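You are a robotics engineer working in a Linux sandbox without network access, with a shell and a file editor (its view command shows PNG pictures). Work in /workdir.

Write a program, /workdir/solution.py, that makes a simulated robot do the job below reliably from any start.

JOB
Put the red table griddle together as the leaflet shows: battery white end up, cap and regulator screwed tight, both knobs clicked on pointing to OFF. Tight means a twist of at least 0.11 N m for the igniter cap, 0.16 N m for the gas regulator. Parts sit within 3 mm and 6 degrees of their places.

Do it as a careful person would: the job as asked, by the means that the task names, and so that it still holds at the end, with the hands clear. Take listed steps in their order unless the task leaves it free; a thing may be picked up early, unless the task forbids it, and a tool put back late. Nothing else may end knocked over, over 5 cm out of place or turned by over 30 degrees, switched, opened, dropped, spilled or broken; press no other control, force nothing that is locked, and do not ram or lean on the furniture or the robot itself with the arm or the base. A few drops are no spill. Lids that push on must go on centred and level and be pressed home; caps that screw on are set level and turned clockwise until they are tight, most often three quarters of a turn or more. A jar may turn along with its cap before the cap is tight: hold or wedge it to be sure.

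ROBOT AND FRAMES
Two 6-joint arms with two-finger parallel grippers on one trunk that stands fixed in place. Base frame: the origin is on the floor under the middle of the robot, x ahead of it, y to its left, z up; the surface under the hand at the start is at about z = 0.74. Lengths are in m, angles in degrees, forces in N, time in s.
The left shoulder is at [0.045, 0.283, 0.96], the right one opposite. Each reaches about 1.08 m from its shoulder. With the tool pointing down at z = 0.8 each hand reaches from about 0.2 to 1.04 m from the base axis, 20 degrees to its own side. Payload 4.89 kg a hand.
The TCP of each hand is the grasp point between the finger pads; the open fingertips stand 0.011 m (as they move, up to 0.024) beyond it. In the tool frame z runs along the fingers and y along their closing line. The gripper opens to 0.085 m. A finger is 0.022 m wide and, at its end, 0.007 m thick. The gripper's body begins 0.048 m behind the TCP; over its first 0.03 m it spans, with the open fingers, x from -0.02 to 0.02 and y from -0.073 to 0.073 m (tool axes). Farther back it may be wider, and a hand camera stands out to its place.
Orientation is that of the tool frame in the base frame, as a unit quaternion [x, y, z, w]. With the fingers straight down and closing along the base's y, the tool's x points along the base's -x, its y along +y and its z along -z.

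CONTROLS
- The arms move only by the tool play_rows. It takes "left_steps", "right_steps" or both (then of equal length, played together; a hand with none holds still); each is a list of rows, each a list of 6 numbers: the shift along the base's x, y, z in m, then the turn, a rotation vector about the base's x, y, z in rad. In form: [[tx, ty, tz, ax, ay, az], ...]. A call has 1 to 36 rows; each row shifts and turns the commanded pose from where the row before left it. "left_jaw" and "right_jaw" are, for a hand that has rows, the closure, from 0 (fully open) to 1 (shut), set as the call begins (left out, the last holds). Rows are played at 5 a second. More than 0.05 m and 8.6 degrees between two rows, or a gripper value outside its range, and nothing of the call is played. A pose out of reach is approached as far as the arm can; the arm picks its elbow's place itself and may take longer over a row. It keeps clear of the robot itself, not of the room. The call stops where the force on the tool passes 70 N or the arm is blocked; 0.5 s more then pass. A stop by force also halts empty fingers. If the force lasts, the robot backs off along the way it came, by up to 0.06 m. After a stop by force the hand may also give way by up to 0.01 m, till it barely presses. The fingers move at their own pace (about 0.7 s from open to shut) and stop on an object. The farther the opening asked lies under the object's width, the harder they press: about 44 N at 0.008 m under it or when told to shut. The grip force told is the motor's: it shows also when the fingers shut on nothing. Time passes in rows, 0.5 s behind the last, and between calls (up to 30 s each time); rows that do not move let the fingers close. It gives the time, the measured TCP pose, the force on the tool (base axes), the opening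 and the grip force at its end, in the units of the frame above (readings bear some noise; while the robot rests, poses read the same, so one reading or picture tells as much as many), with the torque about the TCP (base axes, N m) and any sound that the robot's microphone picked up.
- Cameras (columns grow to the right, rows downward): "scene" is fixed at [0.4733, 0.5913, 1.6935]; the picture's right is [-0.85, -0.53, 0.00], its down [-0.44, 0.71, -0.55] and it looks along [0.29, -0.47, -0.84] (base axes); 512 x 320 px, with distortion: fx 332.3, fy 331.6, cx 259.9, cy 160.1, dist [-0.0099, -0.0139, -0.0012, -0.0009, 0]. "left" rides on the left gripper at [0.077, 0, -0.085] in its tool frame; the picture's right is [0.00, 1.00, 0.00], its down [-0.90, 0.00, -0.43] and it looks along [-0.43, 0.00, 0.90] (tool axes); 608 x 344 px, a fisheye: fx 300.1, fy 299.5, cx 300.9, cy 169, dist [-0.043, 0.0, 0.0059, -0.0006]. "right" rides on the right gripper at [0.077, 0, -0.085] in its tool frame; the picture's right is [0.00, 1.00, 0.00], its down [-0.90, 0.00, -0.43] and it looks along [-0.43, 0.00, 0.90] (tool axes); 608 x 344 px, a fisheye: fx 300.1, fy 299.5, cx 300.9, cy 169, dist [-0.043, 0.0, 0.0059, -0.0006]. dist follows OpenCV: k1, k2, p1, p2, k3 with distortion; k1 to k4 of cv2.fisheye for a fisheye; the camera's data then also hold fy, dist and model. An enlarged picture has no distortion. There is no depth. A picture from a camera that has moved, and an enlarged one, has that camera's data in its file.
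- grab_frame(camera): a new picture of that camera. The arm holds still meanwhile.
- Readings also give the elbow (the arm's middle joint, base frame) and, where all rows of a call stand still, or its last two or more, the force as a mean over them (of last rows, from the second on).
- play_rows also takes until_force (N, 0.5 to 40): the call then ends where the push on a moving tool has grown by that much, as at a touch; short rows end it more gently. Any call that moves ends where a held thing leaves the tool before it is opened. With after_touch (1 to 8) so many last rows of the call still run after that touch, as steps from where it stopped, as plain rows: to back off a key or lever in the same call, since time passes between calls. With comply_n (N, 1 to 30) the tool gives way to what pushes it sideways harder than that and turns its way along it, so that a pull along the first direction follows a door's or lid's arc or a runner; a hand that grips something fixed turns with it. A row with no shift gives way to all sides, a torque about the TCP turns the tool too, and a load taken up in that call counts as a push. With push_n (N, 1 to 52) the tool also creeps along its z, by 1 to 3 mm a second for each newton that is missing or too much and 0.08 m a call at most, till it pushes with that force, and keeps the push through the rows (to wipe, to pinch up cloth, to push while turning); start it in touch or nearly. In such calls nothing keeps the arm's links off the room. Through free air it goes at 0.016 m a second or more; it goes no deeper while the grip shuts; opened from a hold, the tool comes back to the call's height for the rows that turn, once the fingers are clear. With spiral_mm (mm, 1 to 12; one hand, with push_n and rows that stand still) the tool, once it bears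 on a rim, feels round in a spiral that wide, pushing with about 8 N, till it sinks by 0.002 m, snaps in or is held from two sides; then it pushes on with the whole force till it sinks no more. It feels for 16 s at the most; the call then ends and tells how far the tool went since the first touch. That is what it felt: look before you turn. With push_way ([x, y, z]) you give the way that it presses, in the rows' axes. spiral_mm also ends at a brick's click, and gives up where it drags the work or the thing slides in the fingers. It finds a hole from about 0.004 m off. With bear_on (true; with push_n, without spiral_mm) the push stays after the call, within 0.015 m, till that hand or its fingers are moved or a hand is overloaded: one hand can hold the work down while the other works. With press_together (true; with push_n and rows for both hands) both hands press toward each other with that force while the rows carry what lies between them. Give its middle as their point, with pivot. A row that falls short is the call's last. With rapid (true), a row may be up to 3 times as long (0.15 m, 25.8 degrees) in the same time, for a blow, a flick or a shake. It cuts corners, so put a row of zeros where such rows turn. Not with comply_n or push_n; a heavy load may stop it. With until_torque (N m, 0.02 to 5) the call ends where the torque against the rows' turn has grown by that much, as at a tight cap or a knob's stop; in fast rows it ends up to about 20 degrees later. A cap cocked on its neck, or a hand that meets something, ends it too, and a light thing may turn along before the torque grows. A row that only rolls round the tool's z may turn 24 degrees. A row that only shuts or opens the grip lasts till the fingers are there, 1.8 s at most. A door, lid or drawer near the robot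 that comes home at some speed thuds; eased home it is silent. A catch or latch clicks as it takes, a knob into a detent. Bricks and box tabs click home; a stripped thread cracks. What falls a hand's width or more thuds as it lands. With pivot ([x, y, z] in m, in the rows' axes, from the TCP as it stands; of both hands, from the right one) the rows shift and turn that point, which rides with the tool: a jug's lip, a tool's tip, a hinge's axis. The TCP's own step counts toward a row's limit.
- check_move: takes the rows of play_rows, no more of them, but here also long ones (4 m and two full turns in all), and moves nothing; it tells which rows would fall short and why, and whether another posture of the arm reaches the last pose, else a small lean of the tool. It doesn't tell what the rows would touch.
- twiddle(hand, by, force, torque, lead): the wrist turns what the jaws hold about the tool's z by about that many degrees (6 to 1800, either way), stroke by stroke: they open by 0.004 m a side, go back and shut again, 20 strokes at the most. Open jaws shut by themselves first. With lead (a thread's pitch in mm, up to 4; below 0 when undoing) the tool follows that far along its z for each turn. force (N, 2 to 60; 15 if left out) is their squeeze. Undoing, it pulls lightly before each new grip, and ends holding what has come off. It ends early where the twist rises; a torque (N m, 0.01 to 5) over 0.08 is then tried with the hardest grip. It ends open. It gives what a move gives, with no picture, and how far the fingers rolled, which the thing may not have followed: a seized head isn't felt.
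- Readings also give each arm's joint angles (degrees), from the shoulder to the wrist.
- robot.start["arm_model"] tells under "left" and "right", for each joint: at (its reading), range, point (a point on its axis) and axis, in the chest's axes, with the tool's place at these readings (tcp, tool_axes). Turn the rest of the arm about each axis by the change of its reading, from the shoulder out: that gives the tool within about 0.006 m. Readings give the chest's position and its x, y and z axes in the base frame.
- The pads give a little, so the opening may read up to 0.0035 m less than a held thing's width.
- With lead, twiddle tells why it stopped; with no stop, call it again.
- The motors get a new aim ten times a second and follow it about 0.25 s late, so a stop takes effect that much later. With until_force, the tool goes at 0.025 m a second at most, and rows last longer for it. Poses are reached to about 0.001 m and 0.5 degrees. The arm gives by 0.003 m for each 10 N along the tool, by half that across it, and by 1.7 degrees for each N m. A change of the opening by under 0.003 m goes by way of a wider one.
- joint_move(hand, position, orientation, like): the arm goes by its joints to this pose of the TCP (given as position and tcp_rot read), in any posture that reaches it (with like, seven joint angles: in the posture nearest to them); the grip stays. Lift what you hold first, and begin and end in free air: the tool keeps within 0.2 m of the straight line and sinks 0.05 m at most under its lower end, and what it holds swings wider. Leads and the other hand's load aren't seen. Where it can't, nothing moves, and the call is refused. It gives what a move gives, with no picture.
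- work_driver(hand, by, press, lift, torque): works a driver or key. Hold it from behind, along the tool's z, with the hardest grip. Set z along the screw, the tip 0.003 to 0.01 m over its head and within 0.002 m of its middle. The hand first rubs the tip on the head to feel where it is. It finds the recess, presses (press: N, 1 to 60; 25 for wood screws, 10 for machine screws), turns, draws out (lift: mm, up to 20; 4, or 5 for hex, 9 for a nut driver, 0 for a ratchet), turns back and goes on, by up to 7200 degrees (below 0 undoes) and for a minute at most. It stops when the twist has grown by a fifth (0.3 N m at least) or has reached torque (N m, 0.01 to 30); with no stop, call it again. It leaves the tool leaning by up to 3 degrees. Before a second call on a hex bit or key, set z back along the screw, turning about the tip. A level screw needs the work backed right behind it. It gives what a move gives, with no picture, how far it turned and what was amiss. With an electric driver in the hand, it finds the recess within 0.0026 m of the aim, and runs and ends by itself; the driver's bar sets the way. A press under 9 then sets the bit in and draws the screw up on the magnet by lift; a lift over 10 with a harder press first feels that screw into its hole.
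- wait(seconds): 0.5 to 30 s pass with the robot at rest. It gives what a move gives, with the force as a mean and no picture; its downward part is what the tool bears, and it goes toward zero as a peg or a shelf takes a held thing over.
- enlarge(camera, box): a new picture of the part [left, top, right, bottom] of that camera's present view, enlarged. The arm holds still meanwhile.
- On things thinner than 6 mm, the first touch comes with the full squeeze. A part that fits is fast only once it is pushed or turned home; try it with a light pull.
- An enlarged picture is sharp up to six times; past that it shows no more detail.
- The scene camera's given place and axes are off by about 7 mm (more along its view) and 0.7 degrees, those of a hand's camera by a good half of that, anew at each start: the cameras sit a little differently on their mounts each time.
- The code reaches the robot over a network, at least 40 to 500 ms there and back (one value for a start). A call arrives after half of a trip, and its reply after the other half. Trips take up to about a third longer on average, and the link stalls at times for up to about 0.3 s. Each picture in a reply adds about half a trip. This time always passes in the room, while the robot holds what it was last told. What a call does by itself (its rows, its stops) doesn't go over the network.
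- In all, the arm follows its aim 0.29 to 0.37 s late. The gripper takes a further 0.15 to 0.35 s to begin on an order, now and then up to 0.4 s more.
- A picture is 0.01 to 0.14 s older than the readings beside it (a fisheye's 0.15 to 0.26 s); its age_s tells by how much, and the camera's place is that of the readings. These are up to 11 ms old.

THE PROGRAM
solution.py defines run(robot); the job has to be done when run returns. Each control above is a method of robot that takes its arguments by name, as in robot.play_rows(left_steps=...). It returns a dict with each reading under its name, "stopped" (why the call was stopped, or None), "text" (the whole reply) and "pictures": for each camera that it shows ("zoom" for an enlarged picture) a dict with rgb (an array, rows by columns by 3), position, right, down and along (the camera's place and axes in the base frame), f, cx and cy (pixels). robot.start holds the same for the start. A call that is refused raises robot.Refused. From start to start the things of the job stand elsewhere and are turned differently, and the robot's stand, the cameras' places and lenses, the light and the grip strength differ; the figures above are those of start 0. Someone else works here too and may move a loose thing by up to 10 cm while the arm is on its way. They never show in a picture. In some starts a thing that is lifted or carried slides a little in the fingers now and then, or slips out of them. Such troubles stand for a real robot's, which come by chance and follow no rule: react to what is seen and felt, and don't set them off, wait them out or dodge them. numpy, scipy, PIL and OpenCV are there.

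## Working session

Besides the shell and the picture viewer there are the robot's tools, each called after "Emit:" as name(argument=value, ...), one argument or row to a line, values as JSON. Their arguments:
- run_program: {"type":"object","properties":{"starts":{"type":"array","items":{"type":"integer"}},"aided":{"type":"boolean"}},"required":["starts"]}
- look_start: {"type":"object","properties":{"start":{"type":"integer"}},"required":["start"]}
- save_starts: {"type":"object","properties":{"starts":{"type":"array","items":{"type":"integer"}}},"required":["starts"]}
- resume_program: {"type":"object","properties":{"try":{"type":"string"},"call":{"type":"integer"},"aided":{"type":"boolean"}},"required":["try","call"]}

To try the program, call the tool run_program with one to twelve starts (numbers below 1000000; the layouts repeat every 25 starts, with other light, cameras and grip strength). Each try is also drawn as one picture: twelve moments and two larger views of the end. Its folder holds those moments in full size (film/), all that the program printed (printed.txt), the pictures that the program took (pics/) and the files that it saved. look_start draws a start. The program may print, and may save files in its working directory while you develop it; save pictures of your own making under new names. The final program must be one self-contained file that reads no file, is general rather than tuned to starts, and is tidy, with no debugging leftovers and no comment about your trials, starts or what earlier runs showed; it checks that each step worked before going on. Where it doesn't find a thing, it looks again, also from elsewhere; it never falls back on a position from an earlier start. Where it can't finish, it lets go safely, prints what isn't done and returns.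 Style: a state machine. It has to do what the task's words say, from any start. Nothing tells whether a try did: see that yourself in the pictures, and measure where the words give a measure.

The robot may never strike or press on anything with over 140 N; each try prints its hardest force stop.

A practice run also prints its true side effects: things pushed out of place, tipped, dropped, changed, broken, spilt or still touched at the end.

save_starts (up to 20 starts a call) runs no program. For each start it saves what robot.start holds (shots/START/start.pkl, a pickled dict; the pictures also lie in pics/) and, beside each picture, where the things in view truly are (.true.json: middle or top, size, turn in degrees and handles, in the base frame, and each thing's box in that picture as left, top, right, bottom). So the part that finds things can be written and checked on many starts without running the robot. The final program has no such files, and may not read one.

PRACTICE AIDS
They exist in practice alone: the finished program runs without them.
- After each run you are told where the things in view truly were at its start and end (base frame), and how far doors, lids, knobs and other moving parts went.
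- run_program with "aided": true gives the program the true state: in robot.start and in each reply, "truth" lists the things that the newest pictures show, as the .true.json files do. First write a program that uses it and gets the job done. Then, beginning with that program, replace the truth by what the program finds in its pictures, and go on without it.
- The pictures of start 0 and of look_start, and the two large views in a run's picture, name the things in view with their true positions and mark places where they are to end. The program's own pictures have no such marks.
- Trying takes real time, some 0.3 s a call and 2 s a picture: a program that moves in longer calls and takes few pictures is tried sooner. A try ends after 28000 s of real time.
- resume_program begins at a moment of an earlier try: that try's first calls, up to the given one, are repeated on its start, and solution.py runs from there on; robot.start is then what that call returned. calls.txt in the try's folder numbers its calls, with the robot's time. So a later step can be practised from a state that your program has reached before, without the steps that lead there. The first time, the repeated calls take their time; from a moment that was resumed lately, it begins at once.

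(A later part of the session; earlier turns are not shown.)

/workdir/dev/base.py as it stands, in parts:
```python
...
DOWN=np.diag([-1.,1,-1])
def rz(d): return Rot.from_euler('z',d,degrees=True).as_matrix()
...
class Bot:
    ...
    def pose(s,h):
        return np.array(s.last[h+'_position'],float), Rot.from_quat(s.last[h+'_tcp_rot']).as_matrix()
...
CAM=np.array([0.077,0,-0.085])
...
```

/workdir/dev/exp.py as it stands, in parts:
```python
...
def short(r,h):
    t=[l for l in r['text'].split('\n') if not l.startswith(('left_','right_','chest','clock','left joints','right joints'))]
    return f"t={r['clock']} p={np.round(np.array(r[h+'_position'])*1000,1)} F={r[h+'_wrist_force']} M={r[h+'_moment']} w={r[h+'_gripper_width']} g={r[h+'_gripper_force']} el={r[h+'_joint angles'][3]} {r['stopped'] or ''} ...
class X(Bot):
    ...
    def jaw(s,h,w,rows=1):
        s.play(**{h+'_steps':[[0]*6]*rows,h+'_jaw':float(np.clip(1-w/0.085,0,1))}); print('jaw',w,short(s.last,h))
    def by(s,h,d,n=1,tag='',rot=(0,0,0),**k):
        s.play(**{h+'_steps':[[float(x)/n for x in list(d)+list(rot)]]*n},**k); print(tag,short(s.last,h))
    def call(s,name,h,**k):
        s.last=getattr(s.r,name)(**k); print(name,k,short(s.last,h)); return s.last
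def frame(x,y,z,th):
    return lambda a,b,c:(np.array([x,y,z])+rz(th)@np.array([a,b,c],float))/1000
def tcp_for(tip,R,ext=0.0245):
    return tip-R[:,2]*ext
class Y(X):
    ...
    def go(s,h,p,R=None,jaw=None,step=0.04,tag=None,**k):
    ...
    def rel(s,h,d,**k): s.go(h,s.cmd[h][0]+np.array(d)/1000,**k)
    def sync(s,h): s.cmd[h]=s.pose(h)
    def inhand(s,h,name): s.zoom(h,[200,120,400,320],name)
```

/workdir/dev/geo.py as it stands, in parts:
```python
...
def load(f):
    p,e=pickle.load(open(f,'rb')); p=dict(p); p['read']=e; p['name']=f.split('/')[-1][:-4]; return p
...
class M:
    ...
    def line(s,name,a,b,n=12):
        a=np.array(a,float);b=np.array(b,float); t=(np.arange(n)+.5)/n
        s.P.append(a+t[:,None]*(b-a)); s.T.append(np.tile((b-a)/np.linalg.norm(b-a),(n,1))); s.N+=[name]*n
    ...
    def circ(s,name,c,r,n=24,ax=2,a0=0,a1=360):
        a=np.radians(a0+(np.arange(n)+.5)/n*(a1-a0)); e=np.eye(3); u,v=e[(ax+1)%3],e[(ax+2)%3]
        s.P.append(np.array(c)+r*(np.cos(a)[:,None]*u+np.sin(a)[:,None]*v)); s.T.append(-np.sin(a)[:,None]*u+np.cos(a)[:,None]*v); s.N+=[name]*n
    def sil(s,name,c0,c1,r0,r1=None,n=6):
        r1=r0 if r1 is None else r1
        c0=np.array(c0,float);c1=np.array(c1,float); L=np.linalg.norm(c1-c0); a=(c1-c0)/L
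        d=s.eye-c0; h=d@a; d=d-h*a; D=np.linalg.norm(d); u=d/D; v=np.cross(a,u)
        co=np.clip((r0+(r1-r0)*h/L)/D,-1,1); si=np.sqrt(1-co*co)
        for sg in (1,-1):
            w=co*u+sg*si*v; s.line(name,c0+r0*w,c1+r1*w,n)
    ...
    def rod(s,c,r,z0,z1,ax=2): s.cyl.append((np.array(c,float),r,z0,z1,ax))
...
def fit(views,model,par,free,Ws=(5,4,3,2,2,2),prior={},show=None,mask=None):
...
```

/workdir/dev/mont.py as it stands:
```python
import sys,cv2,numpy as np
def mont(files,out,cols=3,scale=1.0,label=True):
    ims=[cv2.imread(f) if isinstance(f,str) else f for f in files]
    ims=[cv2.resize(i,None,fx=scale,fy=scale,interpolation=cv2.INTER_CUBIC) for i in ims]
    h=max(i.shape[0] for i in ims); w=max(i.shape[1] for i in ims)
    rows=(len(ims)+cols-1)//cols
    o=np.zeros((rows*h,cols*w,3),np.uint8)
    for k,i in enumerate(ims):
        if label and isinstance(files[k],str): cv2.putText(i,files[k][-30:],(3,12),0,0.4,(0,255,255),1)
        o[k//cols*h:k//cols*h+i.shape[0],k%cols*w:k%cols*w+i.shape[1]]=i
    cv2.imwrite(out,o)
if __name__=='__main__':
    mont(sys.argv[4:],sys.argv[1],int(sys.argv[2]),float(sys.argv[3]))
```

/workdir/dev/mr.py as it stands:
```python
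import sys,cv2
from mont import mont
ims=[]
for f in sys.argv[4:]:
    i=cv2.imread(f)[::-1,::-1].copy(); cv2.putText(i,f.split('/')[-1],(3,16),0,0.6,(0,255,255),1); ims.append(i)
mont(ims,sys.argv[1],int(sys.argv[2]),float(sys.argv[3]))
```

```bash
cd /workdir; d=runs/009_start0; head -12 $d/printed.txt; python3 dev/mr.py dev/m.png 4 0.7 $d/{burner_grip,burner_hover,burner_done,batt_grip,batt_hover,batt_in,batt_rel,cap_grip,cap_hover,cap_on,cap_tw0}.png
```

```text
  fine  [0.3 0.7 0.3] [-0.5  0.2  0.1] [-0.2 -0.9  0. ] [0.2 0.8 0.2]
at burner err [-0.1  0.8 -0.1] t=9.1 p=[ 769.1 -182.8  768.1] F=[0.4, -1.0, -0.7] M=[0.03, -0.01, 0.02] w=0.0401 g=0.0 el=89.6  
jaw 0 t=11.0 p=[ 769.  -183.   767.4] F=[-0.3, -0.5, 0.3] M=[0.03, -0.02, 0.0] w=0.0181 g=44.0 el=89.7  
lifted err [-0.2  0.8  0.8] t=13.4 p=[ 769.  -182.8  869. ] F=[0.4, 1.0, -1.0] M=[0.0, 0.01, 0.0] w=0.0181 g=44.1 el=87.3  
  fine  [0.4 0.7 1.1] [0.4 0.7 1.2] [-1.  -0.7  0.5] [-0.1 -0.2  0.2]
STOP stopped in row 8 (right hand): the force on the tool changed by as much as was asked; the commanded pose now lies on the row's line, as far along as the tool got
seat err [ 0.2 -0.1  2.5] t=24.5 p=[849.8  17.1 801.5] F=[-0.2, -0.7, 1.0] M=[0.03, -0.06, -0.01] w=0.0181 g=43.9 el=50.1 stopped in row 8 (right hand): the force on the tool changed by as much as was asked; the commanded pose now lies on the row's line, as far along as the tool got ["stopped in row 8 (right hand): the force on the tool changed by as much as was asked; the commanded pose now lies on the row's line, as far along as the tool got"]
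jaw 0.035 t=26.1 p=[849.7  17.2 801.6] F=[-0.3, 0.6, 0.2] M=[0.01, 0.03, 0.01] w=0.0343 g=0.1 el=50.1  
  fine  [ 2.6 -0.   1.5] [ 0.1 -0.3  2. ]
at batt err [ 1. -1.  1.] t=36.1 p=[ 895.7 -193.3  809.6] F=[0.4, -0.3, 0.2] M=[0.0, 0.0, 0.0] w=0.0343 g=0.1 el=57.3  
jaw 0 t=38.0 p=[ 895.7 -193.3  809.7] F=[0.3, 0.5, 0.1] M=[-0.02, -0.02, -0.01] w=0.0141 g=43.5 el=57.3  
lifted err [1.2 0.3 2.6] t=40.3 p=[ 895.9 -192.   911.2] F=[0.2, -0.2, 0.7] M=[0.03, 0.01, -0.02] w=0.0141 g=44.3 el=51.8  
```

View /workdir/dev/m.png

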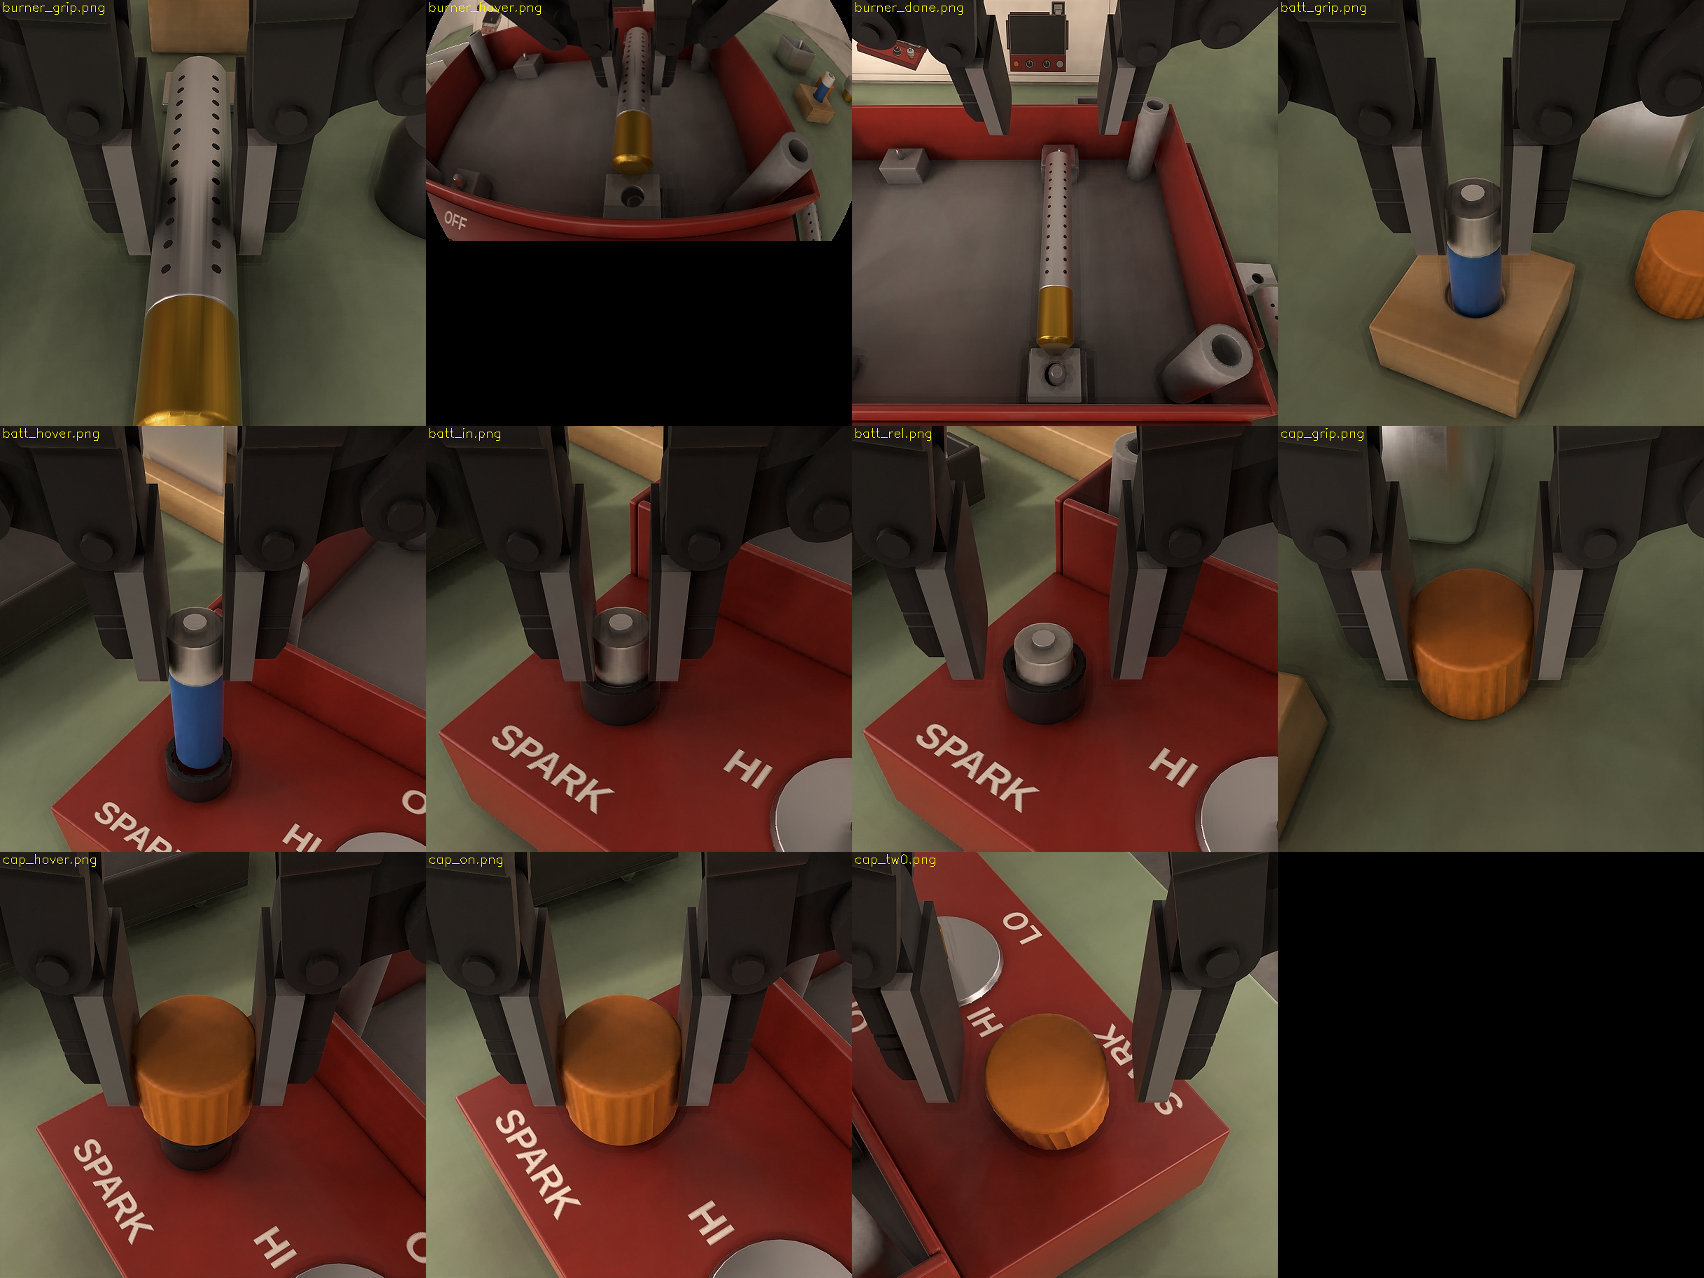

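```bash
cd /workdir; sed -n 44,56p runs/009_start0/calls.txt; sed -i 's/if s.last\[.stopped.\]: print(.STOP.,s.last\[.stopped.\])/pass/' dev/base.py; python3 - <<'E'
s=open('/workdir/dev/exp.py').read()
s=s.replace("{r['stopped'] or ''} {t or ''}","{str(t or '')[:230]}")
open('/workdir/dev/exp.py','w').write(s)
E
cat dev/base.py dev/exp.py > solution.py; cat >> solution.py <<'E'
def run(robot):
    b=Y(robot); h='right'
    B=frame(852.6,77.8,739.3,3.15); up=np.array([0,0,0.001])
    b.rel(h,(0,0,-28),step=0.002,until_force=4,tag='cap on')
    b.by(h,(0,0,0),4,'spiral',push_n=8,spiral_mm=3); b.inhand(h,'cap_sp'); print(b.last['text'])
    for i in range(6):
        b.by(h,(0,0,0),5,'turn',rot=(0,0,-np.radians(40)),push_n=5,until_torque=0.15)
        print(b.last[h+'_joint angles'])
        if b.last['stopped']: break
    b.inhand(h,'cap_t')
E
```

```text
44 69.5 s play_rows
45 69.9 s enlarge
46 71.8 s play_rows
47 75.5 s play_rows
48 76.9 s play_rows
49 78.2 s play_rows
50 78.6 s enlarge
51 81.8 s play_rows
52 82.2 s enlarge
53 102.9 s twiddle
54 103.3 s enlarge
55 134.0 s twiddle
56 134.5 s enlarge
```

Emit:
resume_program(
  try="runs/009_start0",
  call=49,
  aided=true,
)

```text
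start 0: the program ran to its end; ended at 97 s after 10 calls; force stops 0; side effects: tg cap is still touched; picture: runs/010_start0/film.png
truly, at the start (base frame, m): table griddle body middle [0.84, 0.076, 0.781], turned -87.0 degrees; burner tube middle [0.78, -0.115, 0.749], turned -90.0 degrees; burner tube middle [0.774, -0.185, 0.749], turned -92.0 degrees; igniter battery middle [0.899, -0.192, 0.771], turned -94.0 degrees; short wind guard middle [0.886, 0.366, 0.772], turned -93.0 degrees; short wind guard middle [0.926, 0.364, 0.772], turned -93.0 degrees; long wind guard middle [0.966, 0.361, 0.772], turned -93.0 degrees; drip cup middle [1.0, -0.214, 0.76], turned -90.0 degrees; small cooking plate middle [0.736, 0.441, 0.759], turned -93.0 degrees; control knob middle [0.787, -0.248, 0.75], turned -86.0 degrees; control knob middle [0.731, -0.345, 0.75], turned -88.0 degrees; igniter cap middle [0.94, -0.247, 0.75], turned -98.0 degrees; gas regulator middle [0.937, -0.323, 0.765], turned -85.0 degrees; battery holder middle [0.899, -0.192, 0.75], turned -94.0 degrees; orange napkin middle [0.725, -0.641, 0.746]
truly, at the end (base frame, m): table griddle body middle [0.84, 0.077, 0.781], turned -87.0 degrees; burner tube middle [0.78, -0.115, 0.749], turned -90.0 degrees; burner tube middle [0.855, 0.018, 0.783], turned -88.0 degrees; igniter battery middle [0.714, 0.182, 0.781], turned -65.0 degrees; short wind guard middle [0.886, 0.366, 0.772], turned -93.0 degrees; short wind guard middle [0.926, 0.364, 0.772], turned -93.0 degrees; long wind guard middle [0.966, 0.361, 0.772], turned -93.0 degrees; drip cup middle [1.0, -0.214, 0.76], turned -90.0 degrees; small cooking plate middle [0.736, 0.441, 0.759], turned -93.0 degrees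; control knob middle [0.787, -0.248, 0.75], turned -86.0 degrees; control knob middle [0.731, -0.345, 0.75], turned -88.0 degrees; igniter cap middle [0.714, 0.181, 0.802], turned 114.0 degrees; gas regulator middle [0.937, -0.323, 0.765], turned -85.0 degrees; guard block middle [0.926, 0.364, 0.75], turned -93.0 degrees; battery holder middle [0.899, -0.192, 0.75], turned -94.0 degrees; leaflet middle [1.163, 0.183, 0.873], turned -88.0 degrees
he force on the tool changed by as much as was asked; the commanded pose now lies on the row's line, as far along as the tool got"]
spiral t=84.2 p=[713.9 181.2 822.4] F=[0.4, 1.5, 1.0] M=[-0.04, 0.04, -0.03] w=0.0273 g=44.1 el=32.2 ['the right tool went since the first touch: [0.0022, 0.0022, -0.0055]', 'stopped in row 4 (right hand): it sank and bears again, or is held from two sides; the commanded pose is now the measured one']
clock: 84.2
left_position: [0.5087, 0.2357, 1.052]
left_tcp_rot: [0.0, 1.0, 0.0, 0.0]
left_wrist_force: [0.4, -0.2, 1.2]
left_mean force: [-0.04, 0.0, 0.15]
left_moment: [0.03, -0.01, 0.0]
left_gripper_width: 0.0852
left_gripper_force: 0.0
left_joint angles: [6.3, -2.1, 0.0, 105.4, 103.4, 90.0, 6.3]
left_elbow: [0.045, 0.4167, 1.3857]
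right_position: [0.7139, 0.1812, 0.8224]
right_tcp_rot: [-0.499, 0.867, 0.003, -0.001]
right_wrist_force: [0.4, 1.5, 1.0]
right_mean force: [-0.37, 0.02, 7.05]
right_moment: [-0.04, 0.04, -0.03]
right_gripper_width: 0.0273
right_gripper_force: 44.1
right_joint angles: [33.8, 66.9, 0.0, 32.2, 99.1, 89.7, -26.0]
right_elbow: [0.3839, -0.1967, 1.127]
right joints allow a turn about the tool's z of: [200.0, -150.0]
the right tool went since the first touch: [0.0022, 0.0022, -0.0055]
chest position: [0.0001, 0.0001, 0.9599]
chest axes: [[1.0, 0.0, 0.0], [0.0, 1.0, 0.0], [0.0, 0.0, 1.0]]
stopped in row 4 (right hand): it sank and bears again, or is held from two sides; the commanded pose is now the measured one
turn t=87.0 p=[715.  179.6 822.2] F=[-0.1, -5.0, 6.2] M=[-0.01, 0.11, 0.02] w=0.0273 g=44.2 el=32.4 
[33.8, 66.8, 0.0, 32.4, 99.4, 89.8, 13.8]
turn t=89.0 p=[714.9 177.7 822. ] F=[-1.1, -9.6, 3.9] M=[-0.13, 0.0, 0.06] w=0.0273 g=43.2 el=32.7 
[33.8, 66.7, 0.0, 32.7, 99.4, 90.2, 53.9]
turn t=91.1 p=[713.7 176.3 821.8] F=[-4.8, -12.5, 5.0] M=[-0.14, 0.12, 0.04] w=0.0273 g=43.5 el=33.7 
[33.8, 66.2, 0.0, 33.7, 100.0, 90.5, 93.7]
turn t=93.1 p=[712.4 177.  821.7] F=[-7.5, -14.1, 6.4] M=[-0.02, 0.16, 0.05] w=0.0273 g=43.8 el=32.6 
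[33.9, 66.8, 0.0, 32.6, 98.8, 90.6, 134.0]
turn t=95.2 p=[712.1 179.1 821.4] F=[-8.2, -7.6, 4.2] M=[-0.14, 0.17, 0.0] w=0.0273 g=43.2 el=31.6 
[33.9, 67.2, 0.0, 31.6, 98.0, 90.2, 173.9]
turn t=96.4 p=[712.1 179.1 821.4] F=[-9.3, -6.0, 5.6] M=[-0.09, 0.28, 0.03] w=0.0273 g=44.0 el=31.7 ['right hand out of reach, approached as far as the arm can: row 1 (row 1: joint 6 at its end (1 is at the shoulder); short by 0.0 m and 6.0 degrees)']
[33.9, 67.2, 0.0, 31.7, 98.1, 90.1, 175.4]
```

```bash
cd /workdir; tail -4 runs/010_start0/calls.txt; cat dev/base.py dev/exp.py > solution.py; cat >> solution.py <<'E'
def run(robot):
    b=Y(robot); h='right'
    B=frame(852.6,78.6,739.3,3.15); up=np.array([0,0,0.001])
    b.jaw(h,0.04); b.sync(h); p=b.pose(h)[0]; b.go(h,p,rz(-20)@DOWN); b.go(h,[*B(-133,110,0)[:2],p[2]],rz(60)@DOWN)
    for tq in (0.15,0.15,0.25,0.4):
        b.call('twiddle',h,hand=h,by=360,force=15,torque=tq,lead=2.0); print(b.last['truth'] and [t for t in b.last['truth'] if 'cap' in t['name']] if 'truth' in b.last else '')
    b.inhand(h,'cap_end'); b.sync(h); b.rel(h,(0,0,80)); b.go(h,b.cmd[h][0],rz(20)@DOWN)
    def pick(tip,R,w,name,ext=0.0245):
        p=tcp_for(tip,R,ext); b.go(h,p+60*up,R,jaw=1-w/85); b.go(h,p+4*up,R); b.go(h,p,step=0.002,tag='at '+name); b.jaw(h,0); b.inhand(h,name+'_grip'); b.rel(h,(0,0,100),tag='lifted')
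    R=DOWN; T=frame(938.4,-321.8,739.5,0)
    b.go(h,T(0,0,150),R); pick(T(0,0,20),R,55,'reg',0.0235)
    R=rz(70)@DOWN; p=tcp_for(B(-133,-110,61+20),R,0.0235)
    b.go(h,p+50*up,R); b.go(h,p+3*up,R,tag='hover'); b.inhand(h,'reg_hover')
    b.rel(h,(0,0,-18),step=0.003,until_force=4,tag='reg on'); print('target',p)
    b.by(h,(0,0,0),4,'spiral',push_n=8,spiral_mm=3); b.inhand(h,'reg_sp')
    for tq in (0.2,0.2,0.2):
        b.call('twiddle',h,hand=h,by=360,force=15,torque=tq,lead=1.5)
    b.inhand(h,'reg_end'); b.sync(h); b.rel(h,(0,0,80)); b.go(h,b.cmd[h][0],DOWN)
    R=rz(3.9)@DOWN; T=frame(788.1,-247.2,739.5,3.9)
    b.go(h,T(0,0,150),R); pick(T(0,0,5),R,55,'knob',0.0235)
    R=rz(3.15)@DOWN; p=tcp_for(B(-133,42.5,60+5),R,0.0235)
    b.go(h,p+70*up,R); b.go(h,p+3*up,R,tag='hover'); b.inhand(h,'knob_hover')
    b.rel(h,(0,0,-18),step=0.003,until_force=4,tag='knob on'); print('target',p)
    b.by(h,(0,0,0),4,'spiral',push_n=8,spiral_mm=3); b.inhand(h,'knob_sp')
    for f in (12,18,25,32):
        b.by(h,(0,0,0),6,'push',push_n=f)
    b.inhand(h,'knob_end')
E
```

```text
56 93.1 s play_rows
57 95.2 s play_rows
58 96.4 s play_rows
59 96.8 s enlarge
```

Emit:
resume_program(
  try="runs/010_start0",
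  call=59,
  aided=true,
)

```text
start 0: the program ran to its end; ended at 375 s after 47 calls; force stops 0; side effects: tg body is still touched; picture: runs/011_start0/film.png
truly, at the start (base frame, m): table griddle body middle [0.84, 0.076, 0.781], turned -87.0 degrees; burner tube middle [0.78, -0.115, 0.749], turned -90.0 degrees; burner tube middle [0.774, -0.185, 0.749], turned -92.0 degrees; igniter battery middle [0.899, -0.192, 0.771], turned -94.0 degrees; short wind guard middle [0.886, 0.366, 0.772], turned -93.0 degrees; short wind guard middle [0.926, 0.364, 0.772], turned -93.0 degrees; long wind guard middle [0.966, 0.361, 0.772], turned -93.0 degrees; drip cup middle [1.0, -0.214, 0.76], turned -90.0 degrees; small cooking plate middle [0.736, 0.441, 0.759], turned -93.0 degrees; control knob middle [0.787, -0.248, 0.75], turned -86.0 degrees; control knob middle [0.731, -0.345, 0.75], turned -88.0 degrees; igniter cap middle [0.94, -0.247, 0.75], turned -98.0 degrees; gas regulator middle [0.937, -0.323, 0.765], turned -85.0 degrees; battery holder middle [0.899, -0.192, 0.75], turned -94.0 degrees; orange napkin middle [0.725, -0.641, 0.746]
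truly, at the end (base frame, m): table griddle body middle [0.84, 0.076, 0.781], turned -87.0 degrees; burner tube middle [0.78, -0.115, 0.749], turned -90.0 degrees; burner tube middle [0.854, 0.018, 0.783], turned -88.0 degrees; short wind guard middle [0.886, 0.366, 0.772], turned -93.0 degrees; short wind guard middle [0.926, 0.364, 0.772], turned -93.0 degrees; long wind guard middle [0.966, 0.361, 0.772], turned -93.0 degrees; drip cup middle [1.0, -0.214, 0.76], turned -90.0 degrees; small cooking plate middle [0.736, 0.441, 0.759], turned -93.0 degrees; control knob middle [0.744, -0.305, 0.75], turned -112.0 degrees; control knob middle [0.727, -0.355, 0.75], turned -88.0 degrees; igniter cap middle [0.714, 0.181, 0.798], turned -88.0 degrees; gas regulator middle [0.724, -0.039, 0.817], turned 69.0 degrees; guard block middle [0.926, 0.364, 0.75], turned -93.0 degrees; battery holder middle [0.899, -0.192, 0.75], turned -94.0 degrees; leaflet middle [1.163, 0.183, 0.873], turned -88.0 degrees
ool changed by as much as was asked; the commanded pose now lies on the row's line, as far along as the tool got"]
target [ 0.72584547 -0.03854217  0.8438    ]
spiral t=236.1 p=[724.9 -38.6 839.6] F=[1.8, 0.5, 0.2] M=[-0.03, -0.01, 0.01] w=0.0354 g=43.1 el=71.0 ['the right tool went since the first touch: [-0.0002, -0.0008, -0.0041]', 'stopped in row 4 (right hand): it sank and bears again, or is held from two sides; the commanded pose is now the measured one']
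twiddle {'hand': 'right', 'by': 360, 'force': 15, 'torque': 0.2, 'lead': 1.5} t=258.1 p=[724.5 -39.1 838.1] F=[-0.6, -0.4, 0.5] M=[0.0, 0.02, 0.0] w=0.0538 g=0.1 el=71.1 ['fingers rolled: 360.0', 'strokes: 3']
twiddle {'hand': 'right', 'by': 360, 'force': 15, 'torque': 0.2, 'lead': 1.5} t=289.8 p=[724.5 -39.3 837.2] F=[-0.6, 0.0, 1.0] M=[0.0, 0.03, 0.03] w=0.0538 g=0.0 el=71.1 ['fingers rolled: 360.0', 'strokes: 3']
twiddle {'hand': 'right', 'by': 360, 'force': 15, 'torque': 0.2, 'lead': 1.5} t=321.2 p=[724.7 -39.2 836.8] F=[-0.7, 1.2, 0.0] M=[0.0, 0.01, 0.0] w=0.0538 g=0.1 el=71.1 ['fingers rolled: 360.0', 'strokes: 3']
at knob err [ 0.2 -0.  -0.3] t=334.7 p=[ 788.3 -247.2  767.7] F=[0.4, 0.6, 0.6] M=[0.01, 0.01, 0.01] w=0.0556 g=0.2 el=77.6 
jaw 0 t=337.2 p=[ 788.3 -247.3  767.7] F=[-0.5, -0.4, 0.0] M=[0.02, 0.01, 0.01] w=0.0355 g=44.1 el=77.6 
lifted err [-0.7 -1.9  1. ] t=339.6 p=[ 787.4 -249.1  869. ] F=[-0.7, -0.2, -0.4] M=[-0.01, -0.01, 0.04] w=0.033 g=1.5 el=74.2 
hover err [0.6 0.7 0.4] t=343.8 p=[718.1 114.4 831.2] F=[-0.5, -0.4, -0.2] M=[-0.05, -0.02, -0.01] w=0.0003 g=35.4 el=48.0 
knob on err [ 0.7  0.1 11.5] t=346.6 p=[718.2 113.8 824.3] F=[-0.3, -0.1, 1.4] M=[-0.03, -0.02, -0.01] w=0.0003 g=35.1 el=48.6 ["stopped in row 5 (right hand): the force on the tool changed by as much as was asked; the commanded pose now lies on the row's line, as far along as the tool got"]
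target [0.71746557 0.11372741 0.8278    ]
spiral t=364.3 p=[717.2 117.2 824.1] F=[-3.3, -2.6, 6.7] M=[-0.07, 0.06, -0.01] w=0.0003 g=35.6 el=47.9 ['the right tool went since the first touch: [-0.0008, 0.0033, 0.0]']
push t=367.3 p=[717.2 117.2 824.1] F=[-4.4, -3.4, 12.4] M=[-0.09, 0.13, -0.01] w=0.0003 g=35.5 el=47.9 
push t=369.5 p=[717.2 117.2 824. ] F=[-5.4, -4.2, 18.0] M=[-0.16, 0.12, -0.01] w=0.0003 g=35.4 el=47.9 
push t=371.8 p=[717.2 117.3 824. ] F=[-7.4, -5.3, 24.5] M=[-0.18, 0.18, -0.04] w=0.0003 g=35.6 el=47.9 
push t=374.1 p=[717.2 117.3 824. ] F=[-9.2, -6.6, 33.4] M=[-0.26, 0.24, 0.0] w=0.0003 g=34.7 el=47.9
```

```bash
cd /workdir; d=runs/011_start0; head -16 $d/printed.txt | cut -c1-420; python3 dev/mr.py dev/m.png 4 0.6 $d/{cap_end,reg_grip,reg_hover,reg_sp,reg_end,knob_grip,knob_hover}.png
```

```text
jaw 0.04 t=98.7 p=[711.5 178.7 821.5] F=[0.1, -0.1, 0.2] M=[0.05, -0.01, 0.0] w=0.0403 g=0.1 el=31.8 
twiddle {'hand': 'right', 'by': 360, 'force': 15, 'torque': 0.15, 'lead': 2.0} t=126.7 p=[713.1 180.1 818.2] F=[-1.0, 0.4, -1.0] M=[0.02, 0.01, -0.01] w=0.0411 g=0.0 el=32.0 ['fingers rolled: 360.0', 'strokes: 3']
[{'name': 'igniter cap', 'centre': [0.714, 0.18, 0.801], 'size': [0.028, 0.028, 0.021], 'yaw': 112.0, 'tilt': 0, 'foot_top_z': [0.79, 0.811]}]
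twiddle {'hand': 'right', 'by': 360, 'force': 15, 'torque': 0.15, 'lead': 2.0} t=156.6 p=[713.5 179.9 817.1] F=[0.8, 0.4, 0.2] M=[-0.05, -0.03, 0.01] w=0.0411 g=0.1 el=33.2 ['fingers rolled: 360.0', 'strokes: 3']
[{'name': 'igniter cap', 'centre': [0.714, 0.18, 0.799], 'size': [0.028, 0.028, 0.021], 'yaw': 112.0, 'tilt': 0, 'foot_top_z': [0.789, 0.81]}]
twiddle {'hand': 'right', 'by': 360, 'force': 15, 'torque': 0.25, 'lead': 2.0} t=192.6 p=[714.1 180.9 816.8] F=[0.2, -0.9, -0.6] M=[-0.03, 0.02, 0.02] w=0.0411 g=0.0 el=32.8 ['fingers rolled: 181.0', 'strokes: 4', 'stopped: the twist at the wrist rose to the torque asked for']
[{'name': 'igniter cap', 'centre': [0.714, 0.18, 0.798], 'size': [0.028, 0.028, 0.021], 'yaw': -83.0, 'tilt': 0, 'foot_top_z': [0.788, 0.809]}]
twiddle {'hand': 'right', 'by': 360, 'force': 15, 'torque': 0.4, 'lead': 2.0} t=205.7 p=[714.1 180.9 816.6] F=[-0.3, -0.1, 0.6] M=[0.01, -0.01, 0.0] w=0.0411 g=0.0 el=32.7 ['fingers rolled: 0.0', 'strokes: 2', 'stopped: the twist at the wrist rose to the torque asked for']
[{'name': 'igniter cap', 'centre': [0.714, 0.18, 0.798], 'size': [0.028, 0.028, 0.021], 'yaw': -88.0, 'tilt': 0, 'foot_top_z': [0.788, 0.809]}]
at reg err [-0.6  1.   0.3] t=218.7 p=[ 937.8 -320.8  783.3] F=[-0.4, -0.7, -0.7] M=[0.0, 0.01, 0.01] w=0.0552 g=0.0 el=36.9 
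jaw 0 t=221.1 p=[ 937.9 -321.   783.4] F=[-0.5, -0.2, 3.6] M=[0.03, 0.02, -0.01] w=0.0354 g=43.3 el=36.9 
lifted err [ 1.1 -2.   1.1] t=223.4 p=[ 939.5 -323.8  884.1] F=[0.2, 0.4, -1.7] M=[0.0, 0.0, -0.01] w=0.0354 g=43.2 el=28.9 
hover err [-0.8  0.   1. ] t=228.0 p=[725.  -38.5 847.8] F=[0.9, 0.0, -1.4] M=[0.0, 0.03, -0.01] w=0.0354 g=42.9 el=70.7 
reg on err [-0.7  1.  15.3] t=230.4 p=[725.1 -37.5 844.1] F=[-0.1, -0.8, 0.3] M=[-0.04, 0.02, -0.02] w=0.0354 g=43.3 el=70.6 ["stopped in row 4 (right hand): the force on the tool changed by as much as was asked; the commanded pose now lies on the row's line, as far along as the tool got"]
target [ 0.72584547 -0.03854217  0.8438    ]
spiral t=236.1 p=[724.9 -38.6 839.6] F=[1.8, 0.5, 0.2] M=[-0.03, -0.01, 0.01] w=0.0354 g=43.1 el=71.0 ['the right tool went since the first touch: [-0.0002, -0.0008, -0.0041]', 'stopped in row 4 (right hand): it sank and bears again, or is held from two sides; the commanded pose is now the measured one']
```

View /workdir/dev/m.png

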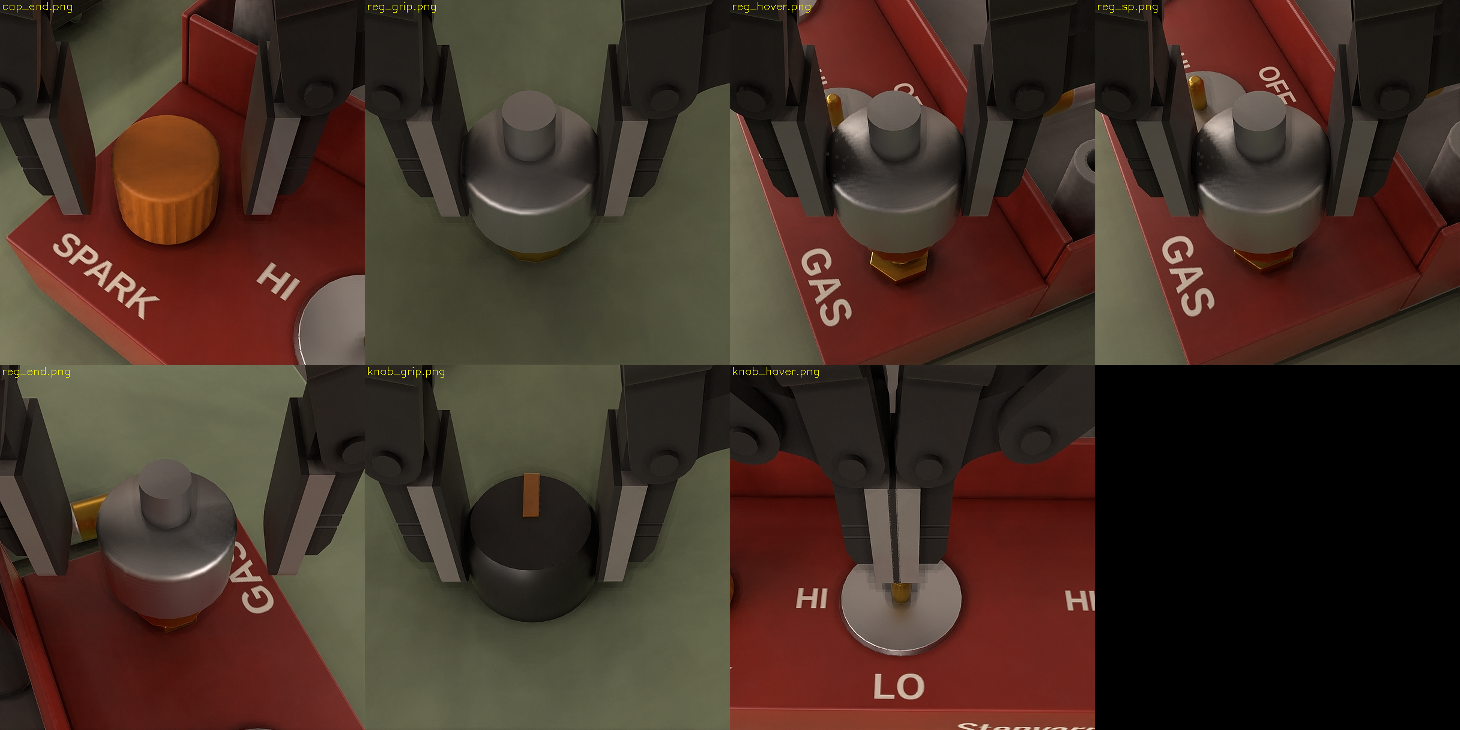

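```bash
cd /workdir
cat > dev/chk.py <<'E'
from geo import *
from mont import mont
C={}
for k,v in zip('RL',[[-4.0,-2.22,-0.28,0.47,4.16,0.83],[-1.79,1.45,2.0,-2.17,-5.62,0.68]]):
    for i in range(6): C[k+str(i)]=v[i]
al=np.array([-np.sin(np.radians(25.5)),0,np.cos(np.radians(25.5))]); A=np.array([[0,1,0],np.cross(al,[0,1,0]),al]).T
def intool(f):
    p=load(f); F=np.diag([-1,1,-1.]) # tool frame turned so that z is up, x ahead
    p['position']=F@CAM; p['right'],p['down'],p['along']=(F@A).T; return p
def cap(p,m):
    m.circ('b',(0,0,0.3),14,36); m.circ('t',(0,0,20),13.8,36); m.sil('s',(0,0,0),(0,0,20),14,n=6); m.rod((0,0),14,0,20); return m
def reg(p,m):
    p=dict(r=17.9,rt=6,h=50,h1=39,h2=35.7,h3=17.2,rn=11.5)
    m.circ('t',(0,0,p['h']),p['rt'],24); m.sil('s',(0,0,p['h1']),(0,0,p['h']),p['rt'],n=4); m.circ('t',(0,0,p['h1']),p['rt'],24); m.rod((0,0),p['rt'],0,p['h'])
    m.circ('t',(0,0,p['h2']),p['r'],36); m.circ('t',(0,0,p['h3']),p['r'],36); m.sil('s',(0,0,p['h3']),(0,0,p['h2']),p['r']); m.rod((0,0),p['r'],p['h3'],p['h2']); m.rod((0,0),12,p['h3'],p['h2']+2); return m
def fing(p,m):
    for s in (1,-1):
        y0,y1=s*p['w'],s*(p['w']+p['t']); x=-p['hx']
        m.line('a',(x,y0,-p['e']),(x,y0,-p['e']+p['L']),12); m.line('a',(x,y1,-p['e']),(x,y1,-p['e']+p['L']),12); m.line('a',(x,y0,-p['e']),(x,y1,-p['e']),5); m.line('a',(x,y0,p['L']-p['e']),(x,y1,p['L']-p['e']),5)
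        m.line('a',(-x,y0,-p['e']),(-x,y0,-p['e']+p['L']),12); m.line('a',(x,y0,-p['e']),(-x,y0,-p['e']),8); m.line('a',(x,y0,p['L']-p['e']),(-x,y0,p['L']-p['e']),8)
    return m
import geo
ims=[]
for f in ['009_start0/cap_grip','009_start0/cap_hover','010_start0/cap_sp','010_start0/cap_t']:
    ims+=fit([(intool('/workdir/runs/'+f+'.pkl'),'R')],cap,dict(C,X=0,Y=0,Z=-30,TH=0),['X','Y','Z'],Ws=(25,15,8,4,3))
for f in ['011_start0/reg_grip','011_start0/reg_sp']:
    ims+=fit([(intool('/workdir/runs/'+f+'.pkl'),'R')],reg,dict(C,X=0,Y=0,Z=-43.5,TH=0),['X','Y','Z'],Ws=(25,15,8,4,3))
for f,w in [('011_start0/cap_end',41.1),('009_start0/batt_rel',29.5),('011_start0/reg_end',53.8),('011_start0/knob_hover',0.3)]:
    print(w); ims+=fit([(intool('/workdir/runs/'+f+'.pkl'),'R')],fing,dict(C,X=0,Y=0,Z=0,TH=0,w=w/2,t=7,hx=11,e=23.5,L=37.5),['Y','e','t','L','w','X'],Ws=(20,12,8,4,3),prior=dict(X=(0,0.3)))
mont(ims[1::3]+ims[-2:],'/workdir/dev/m.png',5,0.42)
E
python3 dev/chk.py
```

```text
n 68 median 0.4318803326217351
X=-2.59(0.07)  Y=-0.06(0.02)  Z=-29.26(0.09)
n 66 median 0.42247196549155003
X=-2.68(0.07)  Y=-0.08(0.02)  Z=-29.13(0.09)
n 66 median 0.2731085146181301
X=-2.76(0.06)  Y=-0.12(0.02)  Z=-29.70(0.08)
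n 54 median 0.721214762208839
X=-5.34(0.09)  Y=-1.46(0.02)  Z=-25.92(0.11)
n 107 median 0.41810083170629353
X=-0.86(0.06)  Y=0.02(0.02)  Z=-43.08(0.07)
n 109 median 0.43281110620296204
X=-0.80(0.06)  Y=-0.00(0.01)  Z=-43.22(0.07)
41.1
n 109 median 0.06186779729315547
Y=-0.02(0.01)  e=19.21(0.20)  t=6.63(0.03)  L=34.12(0.09)  w=20.60(0.04)  X=-0.00(0.13)
29.5
n 126 median 0.06927772163729237
Y=-0.02(0.01)  e=20.46(0.22)  t=6.63(0.02)  L=34.11(0.09)  w=14.85(0.03)  X=0.03(0.14)
53.8
n 64 median 0.056439603412448594
Y=-0.01(0.01)  e=20.50(0.21)  t=6.62(0.04)  L=37.48(0.11)  w=26.82(0.05)  X=0.01(0.14)
0.3
n 110 median 0.11984729080674907
Y=-0.03(0.01)  e=20.76(0.24)  t=5.01(0.02)  L=34.10(0.09)  w=0.64(0.02)  X=-0.02(0.15)
```

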